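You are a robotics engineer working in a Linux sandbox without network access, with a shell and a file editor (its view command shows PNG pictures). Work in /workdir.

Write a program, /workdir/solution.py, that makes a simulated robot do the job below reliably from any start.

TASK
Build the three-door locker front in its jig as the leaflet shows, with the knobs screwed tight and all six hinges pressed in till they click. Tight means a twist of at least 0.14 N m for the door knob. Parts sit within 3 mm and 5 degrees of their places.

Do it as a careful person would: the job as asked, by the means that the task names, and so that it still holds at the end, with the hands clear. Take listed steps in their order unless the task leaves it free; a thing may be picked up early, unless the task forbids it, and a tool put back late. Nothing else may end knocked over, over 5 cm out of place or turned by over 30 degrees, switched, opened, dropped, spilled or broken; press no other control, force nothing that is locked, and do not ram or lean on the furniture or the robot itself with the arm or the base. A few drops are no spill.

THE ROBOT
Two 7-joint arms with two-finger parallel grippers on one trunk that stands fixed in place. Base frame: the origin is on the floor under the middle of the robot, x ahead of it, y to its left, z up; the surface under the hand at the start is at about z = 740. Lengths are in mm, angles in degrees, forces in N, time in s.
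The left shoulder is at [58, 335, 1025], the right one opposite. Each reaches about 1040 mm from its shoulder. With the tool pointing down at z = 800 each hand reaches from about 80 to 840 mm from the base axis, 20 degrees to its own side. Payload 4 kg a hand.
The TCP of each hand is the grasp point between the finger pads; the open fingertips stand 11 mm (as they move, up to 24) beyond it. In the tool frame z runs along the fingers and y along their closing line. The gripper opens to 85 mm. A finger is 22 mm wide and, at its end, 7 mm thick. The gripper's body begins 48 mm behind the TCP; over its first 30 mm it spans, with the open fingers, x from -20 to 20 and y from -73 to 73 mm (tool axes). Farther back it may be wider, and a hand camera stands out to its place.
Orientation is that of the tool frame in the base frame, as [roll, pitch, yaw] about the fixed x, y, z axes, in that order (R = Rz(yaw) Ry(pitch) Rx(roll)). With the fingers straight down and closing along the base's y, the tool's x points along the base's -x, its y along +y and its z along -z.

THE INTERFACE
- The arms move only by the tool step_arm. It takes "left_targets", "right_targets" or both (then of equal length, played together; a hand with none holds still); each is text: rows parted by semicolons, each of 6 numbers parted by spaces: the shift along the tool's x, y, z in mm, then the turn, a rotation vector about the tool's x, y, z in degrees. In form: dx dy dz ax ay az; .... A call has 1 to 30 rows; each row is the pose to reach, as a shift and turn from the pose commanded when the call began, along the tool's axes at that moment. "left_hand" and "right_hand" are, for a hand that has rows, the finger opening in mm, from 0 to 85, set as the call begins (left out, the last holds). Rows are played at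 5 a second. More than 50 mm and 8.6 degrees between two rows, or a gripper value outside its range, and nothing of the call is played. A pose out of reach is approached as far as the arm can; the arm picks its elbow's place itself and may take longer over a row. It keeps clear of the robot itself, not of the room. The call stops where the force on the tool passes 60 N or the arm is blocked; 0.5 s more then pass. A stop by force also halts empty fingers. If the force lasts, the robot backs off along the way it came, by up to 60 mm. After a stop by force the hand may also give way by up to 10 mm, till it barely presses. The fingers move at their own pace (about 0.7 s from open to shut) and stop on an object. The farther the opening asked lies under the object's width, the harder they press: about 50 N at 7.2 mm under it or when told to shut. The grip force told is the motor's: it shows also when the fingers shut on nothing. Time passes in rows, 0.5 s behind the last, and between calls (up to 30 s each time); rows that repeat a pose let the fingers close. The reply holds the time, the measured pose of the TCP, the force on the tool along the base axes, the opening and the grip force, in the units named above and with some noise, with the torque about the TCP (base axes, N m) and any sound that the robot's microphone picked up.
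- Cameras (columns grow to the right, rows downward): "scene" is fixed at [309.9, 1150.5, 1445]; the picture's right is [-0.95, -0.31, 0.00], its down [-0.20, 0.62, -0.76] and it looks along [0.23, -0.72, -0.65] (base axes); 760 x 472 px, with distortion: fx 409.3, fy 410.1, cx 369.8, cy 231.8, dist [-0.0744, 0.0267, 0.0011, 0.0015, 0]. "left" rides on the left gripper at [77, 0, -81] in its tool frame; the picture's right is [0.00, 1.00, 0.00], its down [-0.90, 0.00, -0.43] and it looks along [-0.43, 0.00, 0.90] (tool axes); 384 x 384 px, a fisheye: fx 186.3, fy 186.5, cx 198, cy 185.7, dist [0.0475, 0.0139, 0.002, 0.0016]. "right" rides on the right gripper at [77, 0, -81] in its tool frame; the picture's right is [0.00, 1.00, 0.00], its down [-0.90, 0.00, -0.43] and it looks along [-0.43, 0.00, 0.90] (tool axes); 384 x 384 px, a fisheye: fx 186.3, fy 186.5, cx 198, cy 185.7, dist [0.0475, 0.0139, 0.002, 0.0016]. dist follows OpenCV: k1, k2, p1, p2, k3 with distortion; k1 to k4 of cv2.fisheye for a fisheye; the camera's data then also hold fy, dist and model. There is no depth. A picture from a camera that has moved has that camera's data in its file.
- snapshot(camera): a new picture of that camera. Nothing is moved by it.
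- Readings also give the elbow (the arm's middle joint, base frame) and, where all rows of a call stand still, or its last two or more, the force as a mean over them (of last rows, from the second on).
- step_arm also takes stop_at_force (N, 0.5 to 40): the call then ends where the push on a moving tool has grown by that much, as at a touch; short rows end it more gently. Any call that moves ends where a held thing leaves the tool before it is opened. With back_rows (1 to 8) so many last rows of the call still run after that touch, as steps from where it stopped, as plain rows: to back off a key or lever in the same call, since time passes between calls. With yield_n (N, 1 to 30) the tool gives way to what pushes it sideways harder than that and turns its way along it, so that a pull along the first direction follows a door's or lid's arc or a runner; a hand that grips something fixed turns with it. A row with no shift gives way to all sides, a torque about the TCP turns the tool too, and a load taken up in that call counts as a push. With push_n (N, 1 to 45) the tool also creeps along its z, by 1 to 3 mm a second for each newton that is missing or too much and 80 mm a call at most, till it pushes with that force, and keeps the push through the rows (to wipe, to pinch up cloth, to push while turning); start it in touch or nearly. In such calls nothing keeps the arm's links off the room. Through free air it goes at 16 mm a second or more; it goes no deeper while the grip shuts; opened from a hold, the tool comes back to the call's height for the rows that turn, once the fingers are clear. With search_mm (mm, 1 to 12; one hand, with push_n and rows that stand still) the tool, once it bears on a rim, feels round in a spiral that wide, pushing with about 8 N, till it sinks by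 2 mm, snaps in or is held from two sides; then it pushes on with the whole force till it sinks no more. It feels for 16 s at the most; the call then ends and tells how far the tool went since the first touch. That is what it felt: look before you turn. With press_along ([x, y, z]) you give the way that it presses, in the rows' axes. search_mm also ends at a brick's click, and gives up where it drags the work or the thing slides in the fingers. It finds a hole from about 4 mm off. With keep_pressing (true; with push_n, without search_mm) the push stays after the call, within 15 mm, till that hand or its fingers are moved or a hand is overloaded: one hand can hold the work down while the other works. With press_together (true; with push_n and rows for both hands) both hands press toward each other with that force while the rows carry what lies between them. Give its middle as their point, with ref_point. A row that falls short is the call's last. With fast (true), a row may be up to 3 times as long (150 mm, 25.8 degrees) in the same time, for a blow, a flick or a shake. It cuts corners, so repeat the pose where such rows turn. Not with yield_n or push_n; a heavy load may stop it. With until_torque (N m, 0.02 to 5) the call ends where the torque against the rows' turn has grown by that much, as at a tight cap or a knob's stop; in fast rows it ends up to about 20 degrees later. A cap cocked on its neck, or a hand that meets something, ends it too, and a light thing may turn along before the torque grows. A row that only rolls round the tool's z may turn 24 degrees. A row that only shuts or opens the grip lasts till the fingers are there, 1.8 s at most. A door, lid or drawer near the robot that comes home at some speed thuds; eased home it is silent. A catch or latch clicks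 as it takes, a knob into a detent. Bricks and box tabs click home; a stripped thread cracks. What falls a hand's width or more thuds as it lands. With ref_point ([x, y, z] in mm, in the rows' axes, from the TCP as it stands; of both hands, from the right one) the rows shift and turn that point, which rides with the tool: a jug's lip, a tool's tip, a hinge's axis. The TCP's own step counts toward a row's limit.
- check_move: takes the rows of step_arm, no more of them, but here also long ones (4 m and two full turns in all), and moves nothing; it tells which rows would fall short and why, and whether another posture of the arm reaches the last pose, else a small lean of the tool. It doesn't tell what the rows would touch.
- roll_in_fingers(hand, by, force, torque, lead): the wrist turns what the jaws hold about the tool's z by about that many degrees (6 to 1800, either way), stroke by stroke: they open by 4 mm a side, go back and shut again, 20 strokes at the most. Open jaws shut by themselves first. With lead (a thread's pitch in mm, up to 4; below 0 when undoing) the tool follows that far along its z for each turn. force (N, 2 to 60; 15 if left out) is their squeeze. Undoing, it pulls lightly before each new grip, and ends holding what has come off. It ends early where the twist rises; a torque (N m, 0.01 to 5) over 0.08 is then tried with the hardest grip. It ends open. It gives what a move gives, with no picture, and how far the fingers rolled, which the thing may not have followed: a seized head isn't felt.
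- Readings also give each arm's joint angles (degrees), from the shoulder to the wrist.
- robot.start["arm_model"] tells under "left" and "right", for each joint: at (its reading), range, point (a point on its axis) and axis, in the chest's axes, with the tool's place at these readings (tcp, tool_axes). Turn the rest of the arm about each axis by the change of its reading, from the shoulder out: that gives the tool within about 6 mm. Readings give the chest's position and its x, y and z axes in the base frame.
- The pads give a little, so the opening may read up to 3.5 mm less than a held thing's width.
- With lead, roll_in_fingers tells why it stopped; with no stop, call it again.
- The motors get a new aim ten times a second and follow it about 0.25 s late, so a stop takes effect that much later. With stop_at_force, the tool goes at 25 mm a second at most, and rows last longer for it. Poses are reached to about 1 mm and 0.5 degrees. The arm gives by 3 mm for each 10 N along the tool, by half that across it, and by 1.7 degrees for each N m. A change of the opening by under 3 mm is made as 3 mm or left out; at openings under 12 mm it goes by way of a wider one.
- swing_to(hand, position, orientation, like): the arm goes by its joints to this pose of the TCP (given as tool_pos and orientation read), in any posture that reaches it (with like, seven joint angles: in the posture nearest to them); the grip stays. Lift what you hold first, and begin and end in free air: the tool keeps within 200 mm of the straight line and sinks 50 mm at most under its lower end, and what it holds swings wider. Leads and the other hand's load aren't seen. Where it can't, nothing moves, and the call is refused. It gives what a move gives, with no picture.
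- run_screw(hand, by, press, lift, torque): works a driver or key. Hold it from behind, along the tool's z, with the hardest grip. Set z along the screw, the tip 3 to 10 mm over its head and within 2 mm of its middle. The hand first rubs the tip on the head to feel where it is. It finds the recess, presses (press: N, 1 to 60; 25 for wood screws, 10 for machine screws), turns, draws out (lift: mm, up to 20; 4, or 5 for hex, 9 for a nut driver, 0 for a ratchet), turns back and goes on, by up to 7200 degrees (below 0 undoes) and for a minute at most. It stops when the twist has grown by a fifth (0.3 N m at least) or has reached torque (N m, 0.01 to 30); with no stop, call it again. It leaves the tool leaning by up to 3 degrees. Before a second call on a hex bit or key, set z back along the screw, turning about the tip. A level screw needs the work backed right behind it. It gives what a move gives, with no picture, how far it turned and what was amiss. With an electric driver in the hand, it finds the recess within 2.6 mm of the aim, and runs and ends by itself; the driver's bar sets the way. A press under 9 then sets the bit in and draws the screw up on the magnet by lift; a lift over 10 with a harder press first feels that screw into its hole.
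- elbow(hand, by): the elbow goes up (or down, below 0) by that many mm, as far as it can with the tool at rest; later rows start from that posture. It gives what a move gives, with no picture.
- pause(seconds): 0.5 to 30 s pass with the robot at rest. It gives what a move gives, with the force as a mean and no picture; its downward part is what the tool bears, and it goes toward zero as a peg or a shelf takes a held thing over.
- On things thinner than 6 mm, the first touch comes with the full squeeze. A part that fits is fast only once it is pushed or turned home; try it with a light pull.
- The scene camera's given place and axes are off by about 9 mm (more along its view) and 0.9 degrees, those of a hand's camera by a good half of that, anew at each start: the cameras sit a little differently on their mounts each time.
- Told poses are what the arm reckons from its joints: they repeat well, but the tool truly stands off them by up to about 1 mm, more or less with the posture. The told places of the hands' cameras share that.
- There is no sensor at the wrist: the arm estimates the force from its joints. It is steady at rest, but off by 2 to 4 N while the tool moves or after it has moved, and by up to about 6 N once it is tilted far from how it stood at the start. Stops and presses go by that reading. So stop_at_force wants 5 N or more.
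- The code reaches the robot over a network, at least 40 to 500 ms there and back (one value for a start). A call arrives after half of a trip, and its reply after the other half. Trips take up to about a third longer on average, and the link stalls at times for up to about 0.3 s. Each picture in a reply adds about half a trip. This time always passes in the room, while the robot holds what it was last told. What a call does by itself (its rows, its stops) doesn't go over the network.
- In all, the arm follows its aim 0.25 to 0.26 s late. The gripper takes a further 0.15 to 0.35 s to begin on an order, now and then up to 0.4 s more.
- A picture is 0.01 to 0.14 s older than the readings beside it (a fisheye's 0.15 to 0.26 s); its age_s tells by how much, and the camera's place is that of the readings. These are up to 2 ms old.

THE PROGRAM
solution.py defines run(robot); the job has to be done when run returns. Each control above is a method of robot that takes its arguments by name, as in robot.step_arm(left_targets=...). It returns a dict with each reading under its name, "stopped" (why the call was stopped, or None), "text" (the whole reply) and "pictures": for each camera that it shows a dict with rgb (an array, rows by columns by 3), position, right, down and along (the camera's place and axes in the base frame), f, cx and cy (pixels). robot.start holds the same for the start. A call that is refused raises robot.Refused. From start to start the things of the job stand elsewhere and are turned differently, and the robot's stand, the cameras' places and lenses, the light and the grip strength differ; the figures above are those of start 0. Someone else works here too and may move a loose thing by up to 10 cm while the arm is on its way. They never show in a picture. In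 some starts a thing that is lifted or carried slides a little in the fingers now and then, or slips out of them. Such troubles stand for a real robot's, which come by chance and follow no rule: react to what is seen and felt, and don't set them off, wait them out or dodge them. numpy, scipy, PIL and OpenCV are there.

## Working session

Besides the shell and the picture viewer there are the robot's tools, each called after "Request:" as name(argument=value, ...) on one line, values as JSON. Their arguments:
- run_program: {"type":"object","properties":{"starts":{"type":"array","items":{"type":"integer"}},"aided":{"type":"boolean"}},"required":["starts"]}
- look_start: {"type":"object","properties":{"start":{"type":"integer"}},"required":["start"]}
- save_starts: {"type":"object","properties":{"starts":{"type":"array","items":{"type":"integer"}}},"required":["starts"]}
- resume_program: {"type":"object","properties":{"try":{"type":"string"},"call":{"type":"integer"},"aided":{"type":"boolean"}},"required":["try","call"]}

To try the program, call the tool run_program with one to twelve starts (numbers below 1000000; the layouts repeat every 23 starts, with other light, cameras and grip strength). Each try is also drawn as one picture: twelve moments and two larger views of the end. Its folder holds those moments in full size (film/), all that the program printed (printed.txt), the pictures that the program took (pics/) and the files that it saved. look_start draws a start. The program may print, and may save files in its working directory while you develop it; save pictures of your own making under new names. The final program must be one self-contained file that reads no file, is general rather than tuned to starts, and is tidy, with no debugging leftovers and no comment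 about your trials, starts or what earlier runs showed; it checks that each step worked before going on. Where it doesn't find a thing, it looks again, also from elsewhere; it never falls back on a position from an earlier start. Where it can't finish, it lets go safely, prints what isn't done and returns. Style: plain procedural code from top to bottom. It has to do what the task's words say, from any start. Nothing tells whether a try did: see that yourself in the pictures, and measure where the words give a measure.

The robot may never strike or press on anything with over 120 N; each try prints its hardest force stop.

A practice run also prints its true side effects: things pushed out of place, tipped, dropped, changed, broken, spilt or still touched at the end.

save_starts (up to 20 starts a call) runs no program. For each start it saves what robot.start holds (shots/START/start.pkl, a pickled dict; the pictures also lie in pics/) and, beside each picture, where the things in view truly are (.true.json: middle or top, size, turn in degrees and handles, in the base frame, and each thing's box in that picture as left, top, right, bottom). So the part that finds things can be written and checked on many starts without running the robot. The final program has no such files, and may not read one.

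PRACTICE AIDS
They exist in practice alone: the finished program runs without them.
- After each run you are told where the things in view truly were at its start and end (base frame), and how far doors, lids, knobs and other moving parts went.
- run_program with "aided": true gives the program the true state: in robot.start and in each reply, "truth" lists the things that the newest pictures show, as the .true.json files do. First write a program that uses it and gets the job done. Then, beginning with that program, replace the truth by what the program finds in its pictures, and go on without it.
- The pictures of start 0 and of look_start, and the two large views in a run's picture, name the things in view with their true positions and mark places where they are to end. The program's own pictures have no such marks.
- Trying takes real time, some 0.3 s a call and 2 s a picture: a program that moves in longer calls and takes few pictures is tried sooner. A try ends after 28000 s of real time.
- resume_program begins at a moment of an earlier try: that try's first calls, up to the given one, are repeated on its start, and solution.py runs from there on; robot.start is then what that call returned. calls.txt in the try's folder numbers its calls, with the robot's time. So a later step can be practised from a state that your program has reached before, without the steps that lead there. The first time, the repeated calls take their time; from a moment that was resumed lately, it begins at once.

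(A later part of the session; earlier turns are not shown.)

```bash
cd /workdir; ls; ls src dev; wc -l src/*.py; cat src/10_core.py src/20_camera.py
```

```text
dev
m.png
m2.png
pics
runs
shots
solution.py
src
start0
tab.py
dev:
L.py
M7.pkl
bundle.py
c1.py
chkfind.py
chkplan.py
col.py
col2.py
common.py
crop.py
devtail.py
e1.py
e2.py
e3.py
e4.py
e5.py
e6.py
e7.py
e8.py
e9.py
ed.py
fit0.py
full.py
geo.py
lib0.py
mk.py
prof.py
show.py
src_017
stock0.pkl
stock1.pkl
stock10.pkl
stock11.pkl
stock2.pkl
stock3.pkl
stock4.pkl
stock5.pkl
stock6.pkl
stock7.pkl
stock8.pkl
stock9.pkl
t0.py
t1.py
t2.py
t3.py
t4.py
t5.py
t6.py
v1.py
v7.py
zoom.py

src:
10_core.py
20_camera.py
30_shapes.py
40_find.py
45_tumbled.py
50_plan.py
60_handle.py
70_survey.py
80_build.py
  228 src/10_core.py
  271 src/20_camera.py
   63 src/30_shapes.py
  180 src/40_find.py
   63 src/45_tumbled.py
  281 src/50_plan.py
  203 src/60_handle.py
  114 src/70_survey.py
  224 src/80_build.py
 1627 total
"""Builds the three-door locker front: rails, stiles, doors, knobs, hinges.

Lengths are in mm and angles in degrees. A pose is a 4 x 4 matrix in the base frame. A part's
frame lies in the middle of its top face, with z up and y along its length.
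"""
from itertools import islice, product

import cv2
import numpy as np
from scipy.ndimage import gaussian_filter1d, map_coordinates, spline_filter
from scipy.optimize import least_squares, linear_sum_assignment
from scipy.spatial.transform import Rotation

HANDS = ("left", "right")
SIDE = {"left": 1, "right": -1}
SHOULDER = {"left": np.array([58.0, 335, 1025]), "right": np.array([58.0, -335, 1025])}
UPPER_ARM, FOREARM, WRIST_TO_TCP = 421, 314, 310
REACH = (262, 729)                      # of the wrist from the shoulder
TABLE = 740.0
UP = np.array([0.0, 0, 1])

state = {}


class Trouble(Exception):
    """A step did not work out; the caller may try it again."""


# ------------------------------------------------------------------------------------ geometry

def turn(vector):
    return Rotation.from_rotvec(np.asarray(vector, float), degrees=True).as_matrix()


def frame(position=(0, 0, 0), axes=None):
    pose = np.eye(4)
    pose[:3, 3] = position
    if axes is not None:
        pose[:3, :3] = axes
    return pose


def level(x, y, z, yaw=0.0):
    return frame((x, y, z), turn((0, 0, yaw)))


def inv(pose):
    return np.linalg.inv(pose)


def carried(pose, points):
    return np.asarray(points, float) @ pose[:3, :3].T + pose[:3, 3]


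def shifted(pose, dx=0.0, dy=0.0, dz=0.0):
    return frame((dx, dy, dz)) @ pose


def nudged(pose, six):
    """The pose shifted and turned along its own axes."""
    return pose @ frame(six[:3], turn(six[3:6]))


def between(start, end):
    """The shift and turn that lead from one pose to another, along the first one's axes."""
    step = inv(start) @ end
    return np.r_[step[:3, 3], Rotation.from_matrix(step[:3, :3]).as_rotvec(degrees=True)]


def yaw_of(pose):
    return np.degrees(np.arctan2(pose[1, 0] - pose[0, 1], pose[0, 0] + pose[1, 1]))


def tilt_of(pose):
    return np.degrees(np.arccos(np.clip(pose[2, 2], -1, 1)))


def flattened(pose, z):
    return level(pose[0, 3], pose[1, 3], z, yaw_of(pose))


def gap(first, second):
    return float(np.hypot(*(first[:2, 3] - second[:2, 3])))


def heading(angle):
    return np.array([np.cos(np.radians(angle)), np.sin(np.radians(angle))])


def best_of(results):
    """Of pairs of a pose and its score, the one with the highest score."""
    return max(results, key=lambda result: result[1])


def wrap(angle, period=360):
    return (angle + period / 2) % period - period / 2


# -------------------------------------------------------------------------------------- motion

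FINGERS_DOWN = np.diag([-1.0, 1, -1])


def tool_pose(position, yaw, pitch=0.0, roll=0.0):
    """At yaw 0 the camera is on the robot's side; pitch points the fingers to the camera's side."""
    return frame(position, turn((0, 0, yaw)) @ turn((roll, pitch, 0)) @ FINGERS_DOWN)


def wrist_from_shoulder(hand, pose):
    return pose[:3, 3] - WRIST_TO_TCP * pose[:3, 2] - SHOULDER[hand]


def wrist_twist(hand, pose, near=180):
    """The wrist's twist, which runs from 0 to 360 between its stops, and the yaw that goes with it."""
    arm = wrist_from_shoulder(hand, pose)
    bearing = np.degrees(np.arctan2(arm[1], arm[0]))
    twist = near + wrap(SIDE[hand] * (yaw_of(pose[:3, :3] @ FINGERS_DOWN) - bearing) - near)
    return twist, bearing + SIDE[hand] * twist


def tool_angles(hand, pose, near=180):
    yaw = wrist_twist(hand, pose, near)[1]
    roll, pitch, _ = Rotation.from_matrix(turn((0, 0, -yaw)) @ pose[:3, :3] @ FINGERS_DOWN).as_rotvec(degrees=True)
    return np.array([yaw, pitch, roll])


def wrist_bend(hand, pose):
    """How far the tool is bent down from the forearm's line, with the elbow up."""
    arm = wrist_from_shoulder(hand, pose)
    span, outward = np.linalg.norm(arm), arm[:2] / np.hypot(*arm[:2])
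    at_wrist = np.arccos(np.clip((span ** 2 + FOREARM ** 2 - UPPER_ARM ** 2) / (2 * span * FOREARM), -1, 1))
    return np.degrees(np.arcsin(arm[2] / span) - at_wrist - np.arctan2(pose[2, 2], pose[:2, 2] @ outward))


def reaches(hand, pose, spare=0):
    arm = wrist_from_shoulder(hand, pose)
    return (REACH[0] + spare <= np.linalg.norm(arm) <= REACH[1] - spare and arm[0] > 60
            and 4 < wrist_bend(hand, pose) < 112 and abs(wrist_twist(hand, pose)[0] - 180) <= 155 - spare)


def within_reach(hand, pose):
    """The pose, shifted level toward or away from the shoulder as far as the reach demands."""
    arm = wrist_from_shoulder(hand, pose)
    wanted = np.clip(np.linalg.norm(arm), REACH[0] + 1, REACH[1] - 1)
    return shifted(pose, *(arm[:2] * (np.sqrt(max(wanted ** 2 - arm[2] ** 2, 1)) / np.hypot(*arm[:2]) - 1)))


def tip_length(opening):
    """How far the fingertips stand beyond the TCP."""
    return float(np.interp(opening, (0, 15, 30, 45, 60, 72, 85), (24.3, 24.3, 23.5, 21.9, 19, 15.7, 11)))


def order(control, **arguments):
    try:
        reply = getattr(state["robot"], control)(**arguments)
    except state["robot"].Refused as refusal:
        raise Trouble(f"{control} was refused: {refusal}")
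    if "left_tool_pos" in reply:
        state["reading"] = reply
    state["heard"] += "".join(line for line in reply["text"].splitlines() if line.startswith("heard"))
    return reply


def read(hand, name):
    return np.array(state["reading"][f"{hand}_{name}"], float)


def tool(hand):
    axes = Rotation.from_euler("xyz", read(hand, "orientation"), degrees=True).as_matrix()
    return frame(read(hand, "tool_pos"), axes)


def play(hand, poses, opening=None, **options):
    """Runs through the poses, which count from where the tool is now. Returns the reply."""
    start = tool(hand)
    options[f"{hand}_targets"] = ";".join(" ".join(f"{v:.3f}" for v in between(start, p)) for p in poses)
    if opening is not None:
        options[f"{hand}_hand"] = float(np.clip(opening, 0, 85))
    return order("step_arm", **options)


def path(hand, goals, pace):
    """Poses on straight ways from goal to goal that keep the wrist between its stops."""
    poses, start = [], tool(hand)
    angles = tool_angles(hand, start, 180 - read(hand, "joint angles")[6])
    for goal in goals:
        span, swing = goal[:3, 3] - start[:3, 3], tool_angles(hand, goal) - angles
        count = int(max(1, np.ceil(np.linalg.norm(span) / pace), np.ceil(np.linalg.norm(swing) / min(8, pace / 4))))
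        poses += [within_reach(hand, tool_pose(start[:3, 3] + share * span, *(angles + share * swing)))
                  for share in np.arange(1, count) / count] + [goal]
        start, angles = goal, angles + swing
    return poses


def move(hand, *goals, opening=None, pace=40, hold=0, within=4.0):
    """Goes through free air by way of the goals; raises Trouble if the tool does not get there."""
    poses, corrections = path(hand, goals, pace) + [goals[-1]] * hold, 2
    while poses:
        count = len(poses) if len(poses) <= 30 else 24
        turned = [np.linalg.norm(between(tool(hand), p)[3:]) > 165 for p in poses[:count]]
        count = turned.index(True) if any(turned) else count
        stopped = play(hand, poses[:count], opening)["stopped"]
        aim, poses, opening = poses[count - 1], poses[count:], None
        miss = between(tool(hand), aim)
        miss = max(np.linalg.norm(miss[:3]), 2.5 * np.linalg.norm(miss[3:]))
        if stopped or miss > (45 if corrections else 6):
            raise Trouble(f"the {hand} hand did not get where it was sent ({stopped or 'out of reach'})")
        if corrections and miss > (6 if poses else within):
            poses, corrections = path(hand, [aim], pace) + [aim] + poses, corrections - 1


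def set_fingers(hand, opening):
    play(hand, [tool(hand)], opening)


def feel(hand, goal, force=7, pace=3.0):
    """Goes slowly straight to the goal. Returns whether a touch ended the move."""
    start = tool(hand)
    step = between(start, goal)
    count = int(np.clip(np.ceil(np.linalg.norm(step[:3]) / pace), 1, 30))
    rows = [nudged(start, step * k / count) for k in range(1, count + 1)]
    return bool(play(hand, rows, stop_at_force=force)["stopped"])


def push(hand, force, rows, **options):
    """Presses straight down while the tool runs through the rows."""
    return play(hand, rows, push_n=force, press_along=[float(v) for v in -tool(hand)[2, :3]], **options)


# ------------------------------------------------------------------------------------- cameras

CAMERA_MOUNT = frame((77, 0, -81), np.array([[0, -0.9026, -0.4305], [1, 0, 0], [0, -0.4305, 0.9026]]))


def box_points(x, y, z, step):
    sides = [np.linspace(a, b, int(np.ceil(abs(b - a) / step)) + 1) for a, b in (x, y, z)]
    return np.stack(np.meshgrid(*sides), -1).reshape(-1, 3)


def gripper_boxes(opening):
    """Finger pads, finger links and palm, as ranges along the tool's axes."""
    tip, half = tip_length(opening), opening / 2
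    boxes = [((-38, 38), (-42, 42), (-140, -52))]
    for s in (1, -1):
        boxes.append(((-11, 11), (s * half, s * (half + 8)), (tip - 36, tip)))
        boxes.append(((-15, 15), (s * max(half - 6, 0), s * (half + 31)), (tip - 58, tip - 36)))
        boxes.append(((-20, 20), (0, s * (52 + half / 2)), (-78, tip - 58)))
    return boxes


def camera_of(view, offset=None):
    """The camera's pose, from the tool's pose and the calibrated offset of its mount."""
    return nudged(view["tool"] @ CAMERA_MOUNT, state["mount"][view["hand"]] if offset is None else offset)


def pixels(view, points, camera=None):
    q = carried(inv(camera_of(view) if camera is None else camera), points)
    radius = np.maximum(np.hypot(q[..., 0], q[..., 1]), 1e-9)
    angle = np.arctan2(radius, q[..., 2])
    scale = angle * np.polyval(np.r_[view["dist"][3::-1], 1], angle * angle) / radius
    return np.stack([view["cx"] + view["f"] * q[..., 0] * scale, view["cy"] + view["fy"] * q[..., 1] * scale], -1)


def clear_pixels(view):
    """Mask of the pixels that show the scene rather than the lens rim, the gripper or its load."""
    calibrated = state["mount"][view["hand"]].any()
    if view.get("masked") != (calibrated, len(view["hidden"])):
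        mask = np.zeros(view["rgb"].shape[:2], np.uint8)
        cv2.circle(mask, (int(view["cx"]), int(view["cy"])), int(view["f"] * 1.12), 1, -1)
        for points in view["hidden"]:
            outline = cv2.convexHull(pixels(view, points).astype(np.float32))
            cv2.fillConvexPoly(mask, outline.round().astype(np.int32), 0)
        margin = np.ones((5, 5) if calibrated else (31, 31), np.uint8)
        view.update(mask=cv2.erode(mask, margin, borderValue=0), masked=(calibrated, len(view["hidden"])))
    return view["mask"]


def picture(hand):
    """A picture from the hand's camera. The hand must have stood still for two rows."""
    view = dict(order("snapshot", camera=hand)["pictures"][hand])
    hidden = [carried(tool(hand), box_points(*box, 12)) for box in gripper_boxes(float(read(hand, "width")))]
    view.update(hand=hand, tool=tool(hand), hidden=hidden)
    return view


def log_colours(view):
    logs = np.log(cv2.GaussianBlur(view["rgb"].astype(np.float32), (0, 0), 0.7) + 2)
    cast = state["cast"][view["hand"]]
    return logs[..., 0] - logs[..., 1] - cast[0], logs[..., 1] - logs[..., 2] - cast[1], logs[..., 1]


def ground_light(view):
    """The logarithm of the bench's brightness in this picture."""
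    if "ground" not in view:
        red, yellow, light = log_colours(view)
        plain = (clear_pixels(view) > 0) & (yellow > 0.06) & (yellow < 0.36) & (light > 3.7)
        ground = np.r_[light[plain & (red < -0.07)], light[plain & (red > 0.13) & (light < 5.05)] + 0.22]
        view["ground"] = np.median(ground) if len(ground) > 1500 else 4.7
    return view["ground"]


def balance_white(views):
    """Takes out a camera's colour cast, by the green of the bench."""
    red, yellow, light = np.concatenate([np.array(log_colours(view))[:, clear_pixels(view) > 0] for view in views], 1)
    green = (red < -0.05) & (yellow > 0) & (yellow < 0.4) & (light > 3.7)
    if green.sum() > 3000:
        state["cast"][views[0]["hand"]] += (np.median(red[green]) + 0.19, np.median(yellow[green]) - 0.2)


def exposure(view):
    return np.exp(1.6 * (ground_light(view) - 4.7))


def ramp(value, low, high):
    return np.clip((value - low) / (high - low), 0, 1)


def colour_maps(view):
    """Per pixel, from 0 to 1: how well it passes for bench, jig, door, pine or a black part."""
    if "maps" not in view:
        red, yellow, light = log_colours(view)
        light = light - ground_light(view)
        orange = ramp(yellow, 0.38, 0.5) * ramp(red, 0.12, 0.22) * ramp(light, -0.7, -0.4)
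        dim = ramp(light, -0.9, -0.7) * ramp(light, 0.5, 0.35)
        neutral = ramp(red, -0.13, -0.07) * ramp(red + yellow + np.minimum(light + 0.85, 0) / 2, 0.37, 0.3)
        view["maps"] = {
            "green": ramp(red, 0, -0.06) * dim,
            "brown": ramp(red, 0.05, 0.11) * dim * (1 - orange),
            "orange": orange,
            "pale": ramp(light, 0.2, 0.4) * ramp(red, -0.09, -0.04) * ramp(yellow, 0.5, 0.4),
            "black": np.float32(ramp(light, -0.25, -0.5) * neutral),
        }
    return view["maps"]


def grid_points(area, z, cell):
    xs, ys = np.arange(area[0], area[1], cell), np.arange(area[2], area[3], cell)
    return np.stack(np.broadcast_arrays(xs[:, None], ys[None, :], z), -1)


def sample(image, where):
    where = where.astype(np.float32)
    return cv2.remap(image.astype(np.float32), where[..., 0], where[..., 1], cv2.INTER_LINEAR)


def top_view(views, colours, points):
    """Colour maps added up on a level grid, each place taken from the steepest views of it."""
    total, weights = 0, 1e-12
    for view in views:
        where = pixels(view, points)
        ray = camera_of(view)[:3, 3] - points
        distance = np.linalg.norm(ray, axis=-1)
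        weight = (sample(clear_pixels(view), where) > 0.99) * (ray[..., 2] / distance) ** 16 * (300 / distance) ** 3
        total = total + weight * sample(sum(colour_maps(view)[colour] for colour in colours), where)
        weights = weights + weight
    return np.minimum(total / weights, 1).astype(np.float32)


def rectangle_kernel(size, yaw, cell, rim):
    """Weights that average a turned rectangle and take off the average of a rim around it."""
    half = int(np.hypot(size[0] / 2 + rim[1], size[1] / 2 + rim[1]) / cell) + 1
    x, y = np.meshgrid(*[np.arange(-half, half + 1) * cell] * 2, indexing="ij")
    c, s = heading(yaw)
    out_x, out_y = abs(c * x + s * y) - size[0] / 2, abs(c * y - s * x) - size[1] / 2
    inside = np.maximum(out_x, out_y) < -1
    sides = (out_x > rim[0]) & (out_x < rim[1]) & (out_y < 0)
    ends = (out_y > rim[0]) & (out_y < rim[1]) & (out_x < 0)
    return (inside / inside.sum() - 0.6 * sides / sides.sum() - 0.4 * ends / ends.sum()).astype(np.float32)


def find_rectangles(image, points, size, yaws, count, least, rim=(3, 13)):
    """Poses and scores of the best separate rectangles of this size in a top view."""
    cell = points[1, 0, 0] - points[0, 0, 0]
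    best, best_yaw = np.full(image.shape, -1.0), np.zeros(image.shape)
    for yaw in yaws:
        score = cv2.filter2D(image, -1, rectangle_kernel(size, yaw, cell, rim), borderType=cv2.BORDER_CONSTANT)
        best_yaw[score > best] = yaw
        best = np.maximum(best, score)
    found = []
    while len(found) < count and best.max() > least:
        at = np.unravel_index(np.argmax(best), best.shape)
        pose = level(*points[at], best_yaw[at])
        found.append((pose, best[at]))
        local = carried(inv(pose), points)
        best[(abs(local[..., 0]) < size[0] * 0.9) & (abs(local[..., 1]) < size[1] * 0.8)] = -1
    return found


# -------------------------------------------------------------------------------- edge fitting
# An outline is an array of rows: a point on an edge, the edge's outward normal, +1 if the inside
# is the brighter side or -1 if it is the darker one, and a group (along y, along x, or round).

def straight_edge(start, end, sign=1):
    """The outside lies to the right of the way from start to end."""
    start, end = np.array(start, float), np.array(end, float)
    length = np.linalg.norm(end - start)
    dx, dy = (end - start) / length
    places = np.linspace(2, length - 2, max(int(length / 3), 4))
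    return np.array([[start[0] + s * dx, start[1] + s * dy, 0, dy, -dx, 0, sign, round(abs(dx))] for s in places])


def box_edges(x, y, sign=1):
    corners = [(x[0], y[0]), (x[1], y[0]), (x[1], y[1]), (x[0], y[1])]
    return np.vstack([straight_edge(corners[k], corners[(k + 1) % 4], sign) for k in range(4)])


def round_edges(centres, radius, sign, count=12):
    normals = heading(np.arange(count) * 360 / count).T
    return np.array([[x + radius * a, y + radius * b, 0, a, b, 0, sign, 2] for x, y in centres for a, b in normals])


def edges_toward(outline, eye):
    """Leaves out the straight edges whose side face the eye sees, as their place is ambiguous."""
    return outline[(outline[:, 7] == 2) | (((outline[:, :3] - eye) * outline[:, 3:6]).sum(1) > -3)]


def edge_slopes(view, shape, outline, pose, span, camera):
    """Slope of the picture across each edge point, for offsets of up to span mm.

    Returns the offsets, the slopes, the points' pixels and their pixel step for 1 mm outward.
    """
    points, normals = carried(pose, outline[:, :3]), outline[:, 3:6] @ pose[:3, :3].T
    at = pixels(view, points, camera)
    tangent = pixels(view, points + np.cross(pose[:3, 2], normals) * 0.5, camera) - at
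    tangent /= np.linalg.norm(tangent, axis=1, keepdims=True)
    step = (pixels(view, points + normals * 0.5, camera) - at) * 2
    step -= tangent * (step * tangent).sum(1, keepdims=True)
    offsets = np.arange(-span - 1.6, span + 1.61, 0.2)
    where = at[:, None] + step[:, None] * offsets[None, :, None]
    if shape["mix"] not in view:
        view[shape["mix"]] = spline_filter((view["rgb"] / 255) ** 1.6 @ shape["mix"] / exposure(view), mode="nearest")
    profiles = map_coordinates(view[shape["mix"]], [where[..., 1], where[..., 0]], mode="nearest", prefilter=False)
    slopes = -gaussian_filter1d(profiles, 2.0, order=1, axis=1) * outline[:, 6:7] / 0.2
    slopes /= np.maximum(np.linalg.norm(step, axis=1, keepdims=True), 0.3)
    slopes[sample(clear_pixels(view), where)[:, 8:-8].min(1) < 0.99] = np.nan
    return offsets[7:-7], slopes[:, 7:-7], at, step


def edge_points(view, shape, pose, span, camera):
    """The outline's rows that are in sight, those that are found, their pixels and normals."""
    eye = carried(inv(pose), camera[:3, 3])
    outline = edges_toward(shape["outline"], eye)
    outline = outline[np.hypot(*(outline[:, :2] - eye[:2]).T) < 1.9 * eye[2]]
    if not len(outline):
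        return outline, outline, np.zeros((0, 2)), np.zeros((0, 2))
    offsets, slopes, at, step = edge_slopes(view, shape, outline, pose, span, camera)
    in_sight = ~np.isnan(slopes[:, 0])
    slopes = np.nan_to_num(slopes)
    peak = 1 + np.argmax(slopes[:, 1:-1] * np.exp(-0.5 * (offsets[1:-1] / span) ** 2), 1)
    rows = np.arange(len(outline))
    for _ in range(3):
        rising = np.sign(slopes[rows, peak + 1] - slopes[rows, peak - 1]).astype(int)
        peak = np.clip(peak + rising * (slopes[rows, peak + rising] > slopes[rows, peak]), 1, len(offsets) - 2)
    a, b, c = slopes[rows, peak - 1], slopes[rows, peak], slopes[rows, peak + 1]
    found = in_sight & (b > shape["faint"]) & (b >= a) & (b >= c)
    offset = offsets[peak] + 0.1 * (a - c) / np.minimum(a - 2 * b + c, -1e-9)
    normal = step / np.linalg.norm(step, axis=1, keepdims=True)
    return outline[in_sight], outline[found], (at + step * offset[:, None])[found], normal[found]


def fit(views, shape, pose, spread, spans=(7, 3.5, 2, 1.5), pivot=np.eye(4), mount=False):
    """Fits a shape's outline to the views.

    spread holds how far the pose may be off along and about the axes of the pivot, a frame on the
    part (0 where it is certain). Returns the pose and the share of the outline in sight that
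    agrees with it; its worst group counts most. With mount, the camera is calibrated on the way.
    """
    hand = views[0]["hand"]
    spread = np.r_[spread, 0.3, (10, 10, 10, 1.5, 1.5, 1.5) if mount else np.zeros(6)]
    free = spread > 0
    values = np.zeros(13)

    def unpack(trial):
        full = np.zeros(13)
        full[free] = trial
        cameras = [camera_of(view, state["mount"][hand] + full[7:] if mount else None) for view in views]
        return nudged(pose @ pivot, full) @ inv(pivot), full[6], cameras

    def errors(trial):
        placed, swell, cameras = unpack(trial)
        return np.concatenate([((pixels(view, carried(placed, rows[:, :3]), camera) - at) * normal).sum(1)
                               + swell * rows[:, 6] for view, camera, (_, rows, at, normal) in zip(views, cameras, seen)])

    def residuals(trial):
        error = errors(trial) / max(0.5, span / 4)
        return np.r_[np.sign(error) * np.sqrt(np.log1p(error ** 2)), trial / spread[free]]

    for span in spans:
        placed, _, cameras = unpack(values[free])
        seen = [edge_points(view, shape, placed, span, camera) for view, camera in zip(views, cameras)]
        if sum(len(found[1]) for found in seen) < 8:
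            return pose, 0.0
        values[free] = least_squares(residuals, values[free], x_scale=spread[free], max_nfev=15, ftol=1e-4).x
    in_sight, found = (np.concatenate([rows[k][:, 7] for rows in seen]) for k in (0, 1))
    agreeing = found[abs(errors(values[free])) < 0.8]
    shares = [((agreeing == group).sum() + 0.5) / ((in_sight == group).sum() + 1) for group in set(shape["outline"][:, 7])]
    if mount:
        state["mount"][hand] = state["mount"][hand] + values[7:]
    return unpack(values[free])[0], float(np.mean(shares) + min(shares)) / 2
```

```bash
cd /workdir; cat src/30_shapes.py src/40_find.py
```

```text
# --------------------------------------------------------------------------------------- parts

BOARD = TABLE + 9                       # top of the jig's board
FRAME_TOP = BOARD + 18
BLOCK_TOP, TRAY_TOP = TABLE + 22, TABLE + 14
BENCH = (-288, 462, -685, 685)          # the bench top around the jig's middle
RAIL_X = 93                             # the rails' middles, to both sides of the jig's middle
NOTCHES = (-294, -98, 98, 294)
BAYS = (-196, 0, 196)
HINGE_Y = (-48, 48)                     # from a door's middle
RAIL_HOLE_X, DOOR_HOLE_X, STUD_X = -7, 62.7, -45.5

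RAIL_ENDS = np.r_[-337, [y + side for y in NOTCHES for side in (-18.3, 18.3)], 337].reshape(-1, 2)
RAIL_EDGES = np.vstack([box_edges((-18, 18), y) for y in RAIL_ENDS])
RAIL_HOLES = round_edges([(RAIL_HOLE_X, bay + y) for bay in BAYS for y in HINGE_Y], 3.8, -1)
DOOR_EDGES = box_edges((-73.5, 73.5), (-78.5, 78.5))
DOOR_HOLES = round_edges([(DOOR_HOLE_X, y) for y in HINGE_Y], 3.8, -1)
JIG_EDGES = box_edges((-127.5, 127.5), (-355, 355))
HINGE_EDGES = box_edges((-21, 21), (-15, 15), -1)

# depth and rise reach from a part's frame down to its foot and up to its top; turns are the yaws
# at which it fits alike; mix weighs red, green and blue so that its edges stand out.
PINE = dict(colour="pale", mix=(0.5, 0.3, 0.2), faint=0.015, depth=18, rise=0)
BLACK = dict(colour="black", mix=(0.2, 0.6, 0.2), faint=0.006)
SHAPES = {
    "door": dict(colour="orange", mix=(1, 0, -0.6), faint=0.012, depth=18, rise=0, size=(147, 157), count=3,
                 turns=(0,), outline=np.vstack([DOOR_EDGES, DOOR_HOLES])),
    "drilled rail": dict(PINE, size=(36, 674), count=1, turns=(0,), outline=np.vstack([RAIL_EDGES, RAIL_HOLES])),
    "plain rail": dict(PINE, size=(36, 674), count=1, turns=(0, 180), outline=RAIL_EDGES),
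    "stile": dict(PINE, size=(36, 222), count=4, turns=(0, 180), outline=box_edges((-18, 18), (-111, 111))),
    "hinge": dict(BLACK, depth=11, rise=8, size=(42, 32), count=6, turns=(0, 180), outline=np.vstack([
        HINGE_EDGES[(abs(HINGE_EDGES[:, 0]) > 9) & (np.hypot(*HINGE_EDGES[:, :2].T) < 23.5)],
        round_edges([(-11.5, 0), (11.5, 0)], 3.5, 1)])),
    "knob": dict(BLACK, depth=20, rise=6, size=(30, 30), count=3, turns=range(0, 360, 30),
                 outline=round_edges([(0, 0)], 15, -1, 36)),
}
JIG = dict(mix=(1, -1, 0), faint=0.003, size=(255, 710),
           outline=JIG_EDGES[(abs(JIG_EDGES[:, 1]) < 300) | (abs(JIG_EDGES[:, 0]) < 55)])
NOTCH_EDGES = np.vstack([box_edges((-18, 18), y) for y in ((-42, -18.3), (18.3, 42))])
NOTCH_EDGES[abs(NOTCH_EDGES[:, 1]) < 19, 7] = 2
NOTCH = dict(PINE, outline=NOTCH_EDGES[abs(NOTCH_EDGES[:, 1]) < 41])
HOLE = dict(mix=(0.7, 0.3, 0), faint=0.015, outline=round_edges([(0, 0)], 3.8, -1, 20))
BARE_DOOR = dict(SHAPES["door"], outline=DOOR_EDGES)
LEAFLET_FOOT = dict(mix=(1, -0.7, 0), faint=0.01, outline=np.array([[0, y, 0, -1, 0, 0, 1, 2] for y in range(-190, 191, 5)]))


def rings(*sections, x=0.0):
    """Points on level circles, each given by its radius and its height."""
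    return np.array([(x + r * a, r * b, z) for r, z in sections for a, b in heading(np.arange(0, 360, 24)).T])


# The small parts as convex pieces from the foot up, black (1) or bright (0), and the turns from
# upright in which they come to rest after a fall.
PIECES = {
    "knob": [(rings((9.5, -20), (7, -3)), 1), (rings((15, -3), (15, 5), (11, 6)), 1)],
    "hinge": [*[(rings((2.5, -11), (3.3, -9), (3.3, -2), x=x), 0) for x in (-11.5, 11.5)],
              (np.vstack([box_points((-x, x), (-y, y), (-2, 0), 50) for x, y in ((21, 13), (19, 15))]), 1),
              *[(rings((3.3, 0), x=x), 0) for x in (-11.5, 11.5)],
              (rings((4, -16), (4, 16))[:, (0, 2, 1)] + 4 * UP, 1)],
}
RESTS = {"knob": ((0, 0, 0), (0, 72, 0), (0, 180, 0)), "hinge": ((0, 0, 0), (33, 0, 0), (88, 0, 0), (0, 160, 0))}


# ------------------------------------------------------------------------------ finding things
# A solid is the pose of a top face and its size; it fills all the room below that face.

def solids(without=None):
    """The bench, the trunk, the jig with its pockets, the other fixtures and the parts."""
    found = [(level(0, 0, TABLE), (9000, 9000)), (level(0, 0, 1300), (290, 600))]
    if "jig" in state:
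        found.append((state["jig"], JIG["size"]))
        found += [(state["jig"] @ level(x, y, 11), (69, 38)) for x in (-RAIL_X, RAIL_X) for y in (-336, 336)]
    found += state["fixtures"]
    for part in state["parts"]:
        if part is not without:
            shape = SHAPES[part["kind"]]
            top = (part["pose"] @ level(0, 0, shape["rise"]), shape["size"])
            found.append((frame(part["pose"][:3, 3] + 20 * UP), (46, 46)) if tumbled(part) else top)
            if part["kind"] == "door":
                found.append((part["pose"] @ level(STUD_X, 0, 11), (12, 12)))
    return found


def tumbled(part):
    return part["kind"] in PIECES and tilt_of(part["pose"]) > 8


def loose(kind):
    return [part for part in state["parts"] if part["kind"] == kind and not part["placed"]]


def outside(points, pose, size):
    """How far the points lie beside a rectangle; below 0 where they are over it."""
    return (abs(carried(inv(pose), points)[..., :2]) - np.array(size) / 2).max(-1)


def clearance(points, obstacles):
    frames = np.linalg.inv([pose for pose, _ in obstacles])
    local = points @ frames[:, :3, :3].transpose(0, 2, 1) + frames[:, None, :3, 3]
    beside = abs(local[..., :2]) - np.array([size for _, size in obstacles])[:, None] / 2
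    return float(np.maximum(beside.max(-1), local[..., 2]).min())


def without_small_parts(views, but=None):
    """The views with the known knobs and hinges masked."""
    pieces = [carried(part["pose"], points) for part in state["parts"] if part is not but
              for points, _ in PIECES.get(part["kind"], ())]
    return [dict(view, hidden=view["hidden"] + pieces) for view in views]


def bench_grid(z):
    x, y = state["jig"][:2, 3]
    return grid_points(np.array(BENCH) + (x, x, y, y), z, 3)


def steepest(views, pose):
    """The views that show this place, the closest and steepest first."""
    def slant(view):
        ray = camera_of(view)[:3, 3] - pose[:3, 3]
        return np.hypot(*ray[:2]) / ray[2] + np.linalg.norm(ray) / 400

    return sorted((view for view in views if sample(clear_pixels(view), pixels(view, pose[None, None, :3, 3])) > 0), key=slant)


def floor_under(pose, without=None):
    return max(top[2, 3] for top, size in solids(without)
               if top[2, 3] < FRAME_TOP + 5 and tilt_of(top) < 10 and outside(pose[:3, 3], top, size) < 0)


def resting_heights(kind, pose, without=None):
    """The heights at which a part may lie flat here: a door also on a block, a hinge only in holes."""
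    floor = floor_under(pose, without)
    heights = [floor + (2 if kind == "hinge" else SHAPES[kind]["depth"])]
    return [BLOCK_TOP + 18] * (kind == "door" and floor == TABLE) + heights


def uncovered(kind, pose):
    """The shape with only so much of its outline as no leaning door lies over."""
    outline = SHAPES[kind]["outline"]
    for door in loose("door") if kind != "door" else ():
        if tilt_of(door["pose"]) > 2:
            outline = outline[outside(carried(pose, outline[:, :3]), door["pose"], SHAPES["door"]["size"]) > 6]
    return dict(SHAPES[kind], outline=outline)


def measure(views, kind, pose, heights):
    """Fits a part that lies flat at one of the heights, or else a wooden one that leans on something."""
    shape, best, best_share = uncovered(kind, pose), pose, -1.0
    for z in heights:
        for spans in ((6, 3, 2, 1.5), (14, 7, 3.5, 2, 1.5)):
            flat, share = fit(views, shape, flattened(pose, z), (8, 8, 0, 0, 0, 4 * (kind != "knob")), spans)
            if share > best_share + (0.15 if z != heights[0] else 0):
                best, best_share = flat, share
            if best_share > 0.8:
                return best, best_share
    if kind not in PIECES:
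        leaning, share = fit(views, shape, pose, (10, 10, 15, 8, 8, 4), (12, 7, 3.5, 2, 1.5))
        if share > max(best_share + 0.15, 0.7) and (tilt_of(leaning) > 3.5 or abs(leaning[2, 3] - best[2, 3]) > 4):
            return leaning, share
    return best, best_share


def recognise(views, kind, rough):
    """Fits a part near a rough pose, whichever way round it lies."""
    guesses = [level(0, 0, 0, yaw) for yaw in {"door": (0, 90, 180, 270), "drilled rail": (0, 180)}.get(kind, (0,))]
    guesses += [level(0, y, 0) for y in (-20, 20) if kind == "stile"]
    return best_of(measure(views, kind, rough @ guess, resting_heights(kind, rough)) for guess in guesses)


def missing(kind):
    return SHAPES[kind]["count"] - sum(part["kind"] == kind for part in state["parts"])


def add_part(kind, pose):
    if missing(kind) and all(gap(pose, part["pose"]) > 18 for part in state["parts"] if part["kind"] == kind):
        state["parts"].append({"kind": kind, "pose": pose, "placed": False, "lost": False})


def candidates(views, kind):
    """Rough poses and scores of patches that have a part's colour and size and are no known part."""
    shape = SHAPES[kind]
    points = bench_grid(BLOCK_TOP + 18 if kind == "door" else TABLE + 18)
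    image = top_view(without_small_parts(views), [shape["colour"]], points)
    for part in state["parts"]:
        if SHAPES[part["kind"]]["colour"] == shape["colour"] != "black":
            image[outside(points, part["pose"], SHAPES[part["kind"]]["size"]) < 4] = 0
    leaflet = carried(inv(state["leaflet"]), points)
    image[(leaflet[..., 0] > 0) & (abs(leaflet[..., 1]) < 215 + leaflet[..., 0] * (kind in PIECES) / 4)] = 0
    yaws = np.arange(-90, 90, min(1000 / shape["size"][1], 15))
    return find_rectangles(image, points, shape["size"], yaws, missing(kind) + 2, 0.3)


def find(views, kind):
    """Notes the missing parts of this kind that the views show beyond doubt."""
    found = []
    for rough, score in candidates(views, kind) if missing(kind) else ():
        pose, share = rough, 0
        for view in steepest(views, rough)[:3]:
            if share < 0.8:
                pose, share = best_of([(pose, share), recognise([view], kind, rough)])
        found.append((pose, (2 * share + score) / 3))
    for pose, share in sorted(found, key=lambda result: -result[1]):
        note("found", kind, pose[:3, 3], yaw_of(pose), tilt_of(pose), share) if missing(kind) else None
        if share > 0.72:
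            add_part(kind, pose)


def find_fixtures(views):
    """Notes the hinge tray and the blocks that have no door on them."""
    for z, size, colours, count in ((TRAY_TOP, (126, 164), ["brown", "black"], 1), (BLOCK_TOP, (84, 84), ["brown"], 3)):
        points = bench_grid(z)
        image = top_view(views, colours, points)
        for top, known in solids()[2:]:
            image[outside(points, top, known) < 6] = 0
        state["fixtures"] += [(pose, size) for pose, _ in find_rectangles(image, points, size, range(-90, 90, 3), count, 0.65)]


def find_leaflet(views):
    """Notes the leaflet, which leans back from its foot behind the jig."""
    points = bench_grid(TABLE + 8)
    ahead = carried(inv(state["jig"]), points)[..., 0]
    image = (1 - top_view(views, ["green"], points)) * (ahead > 170) * ramp(ahead, 900, 200)
    for part in state["parts"]:
        image[outside(points, part["pose"], SHAPES[part["kind"]]["size"]) < 8] = 0
    foot = find_rectangles(image, points, (40, 420), np.arange(-8, 8.1, 1), 1, 0.3, rim=(2, 12))
    state["leaflet"] = state["jig"] @ level(215, 0, -12)
    if foot:
        rough = flattened(foot[0][0], TABLE) @ level(-24, 0, 0)
        state["leaflet"] = fit(steepest(views, rough)[:2], LEAFLET_FOOT, rough, (20, 0, 0, 0, 0, 5), (24, 12, 5, 2))[0]
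    face = state["leaflet"] @ frame(axes=turn((0, -60, 0))) @ level(150, 0, 2)
    state["fixtures"].append((face, (320, 440 if foot else 600)))


def take_stock(views):
    state["leaflet"] = state["jig"] @ level(BENCH[1], 0, 0)
    find_fixtures(views)
    for kind in ("door", "drilled rail", "plain rail", "stile"):
        find(views, kind)
    find_leaflet(views)
    for kind in ("stile", "hinge", "knob"):
        find(views, kind)
```

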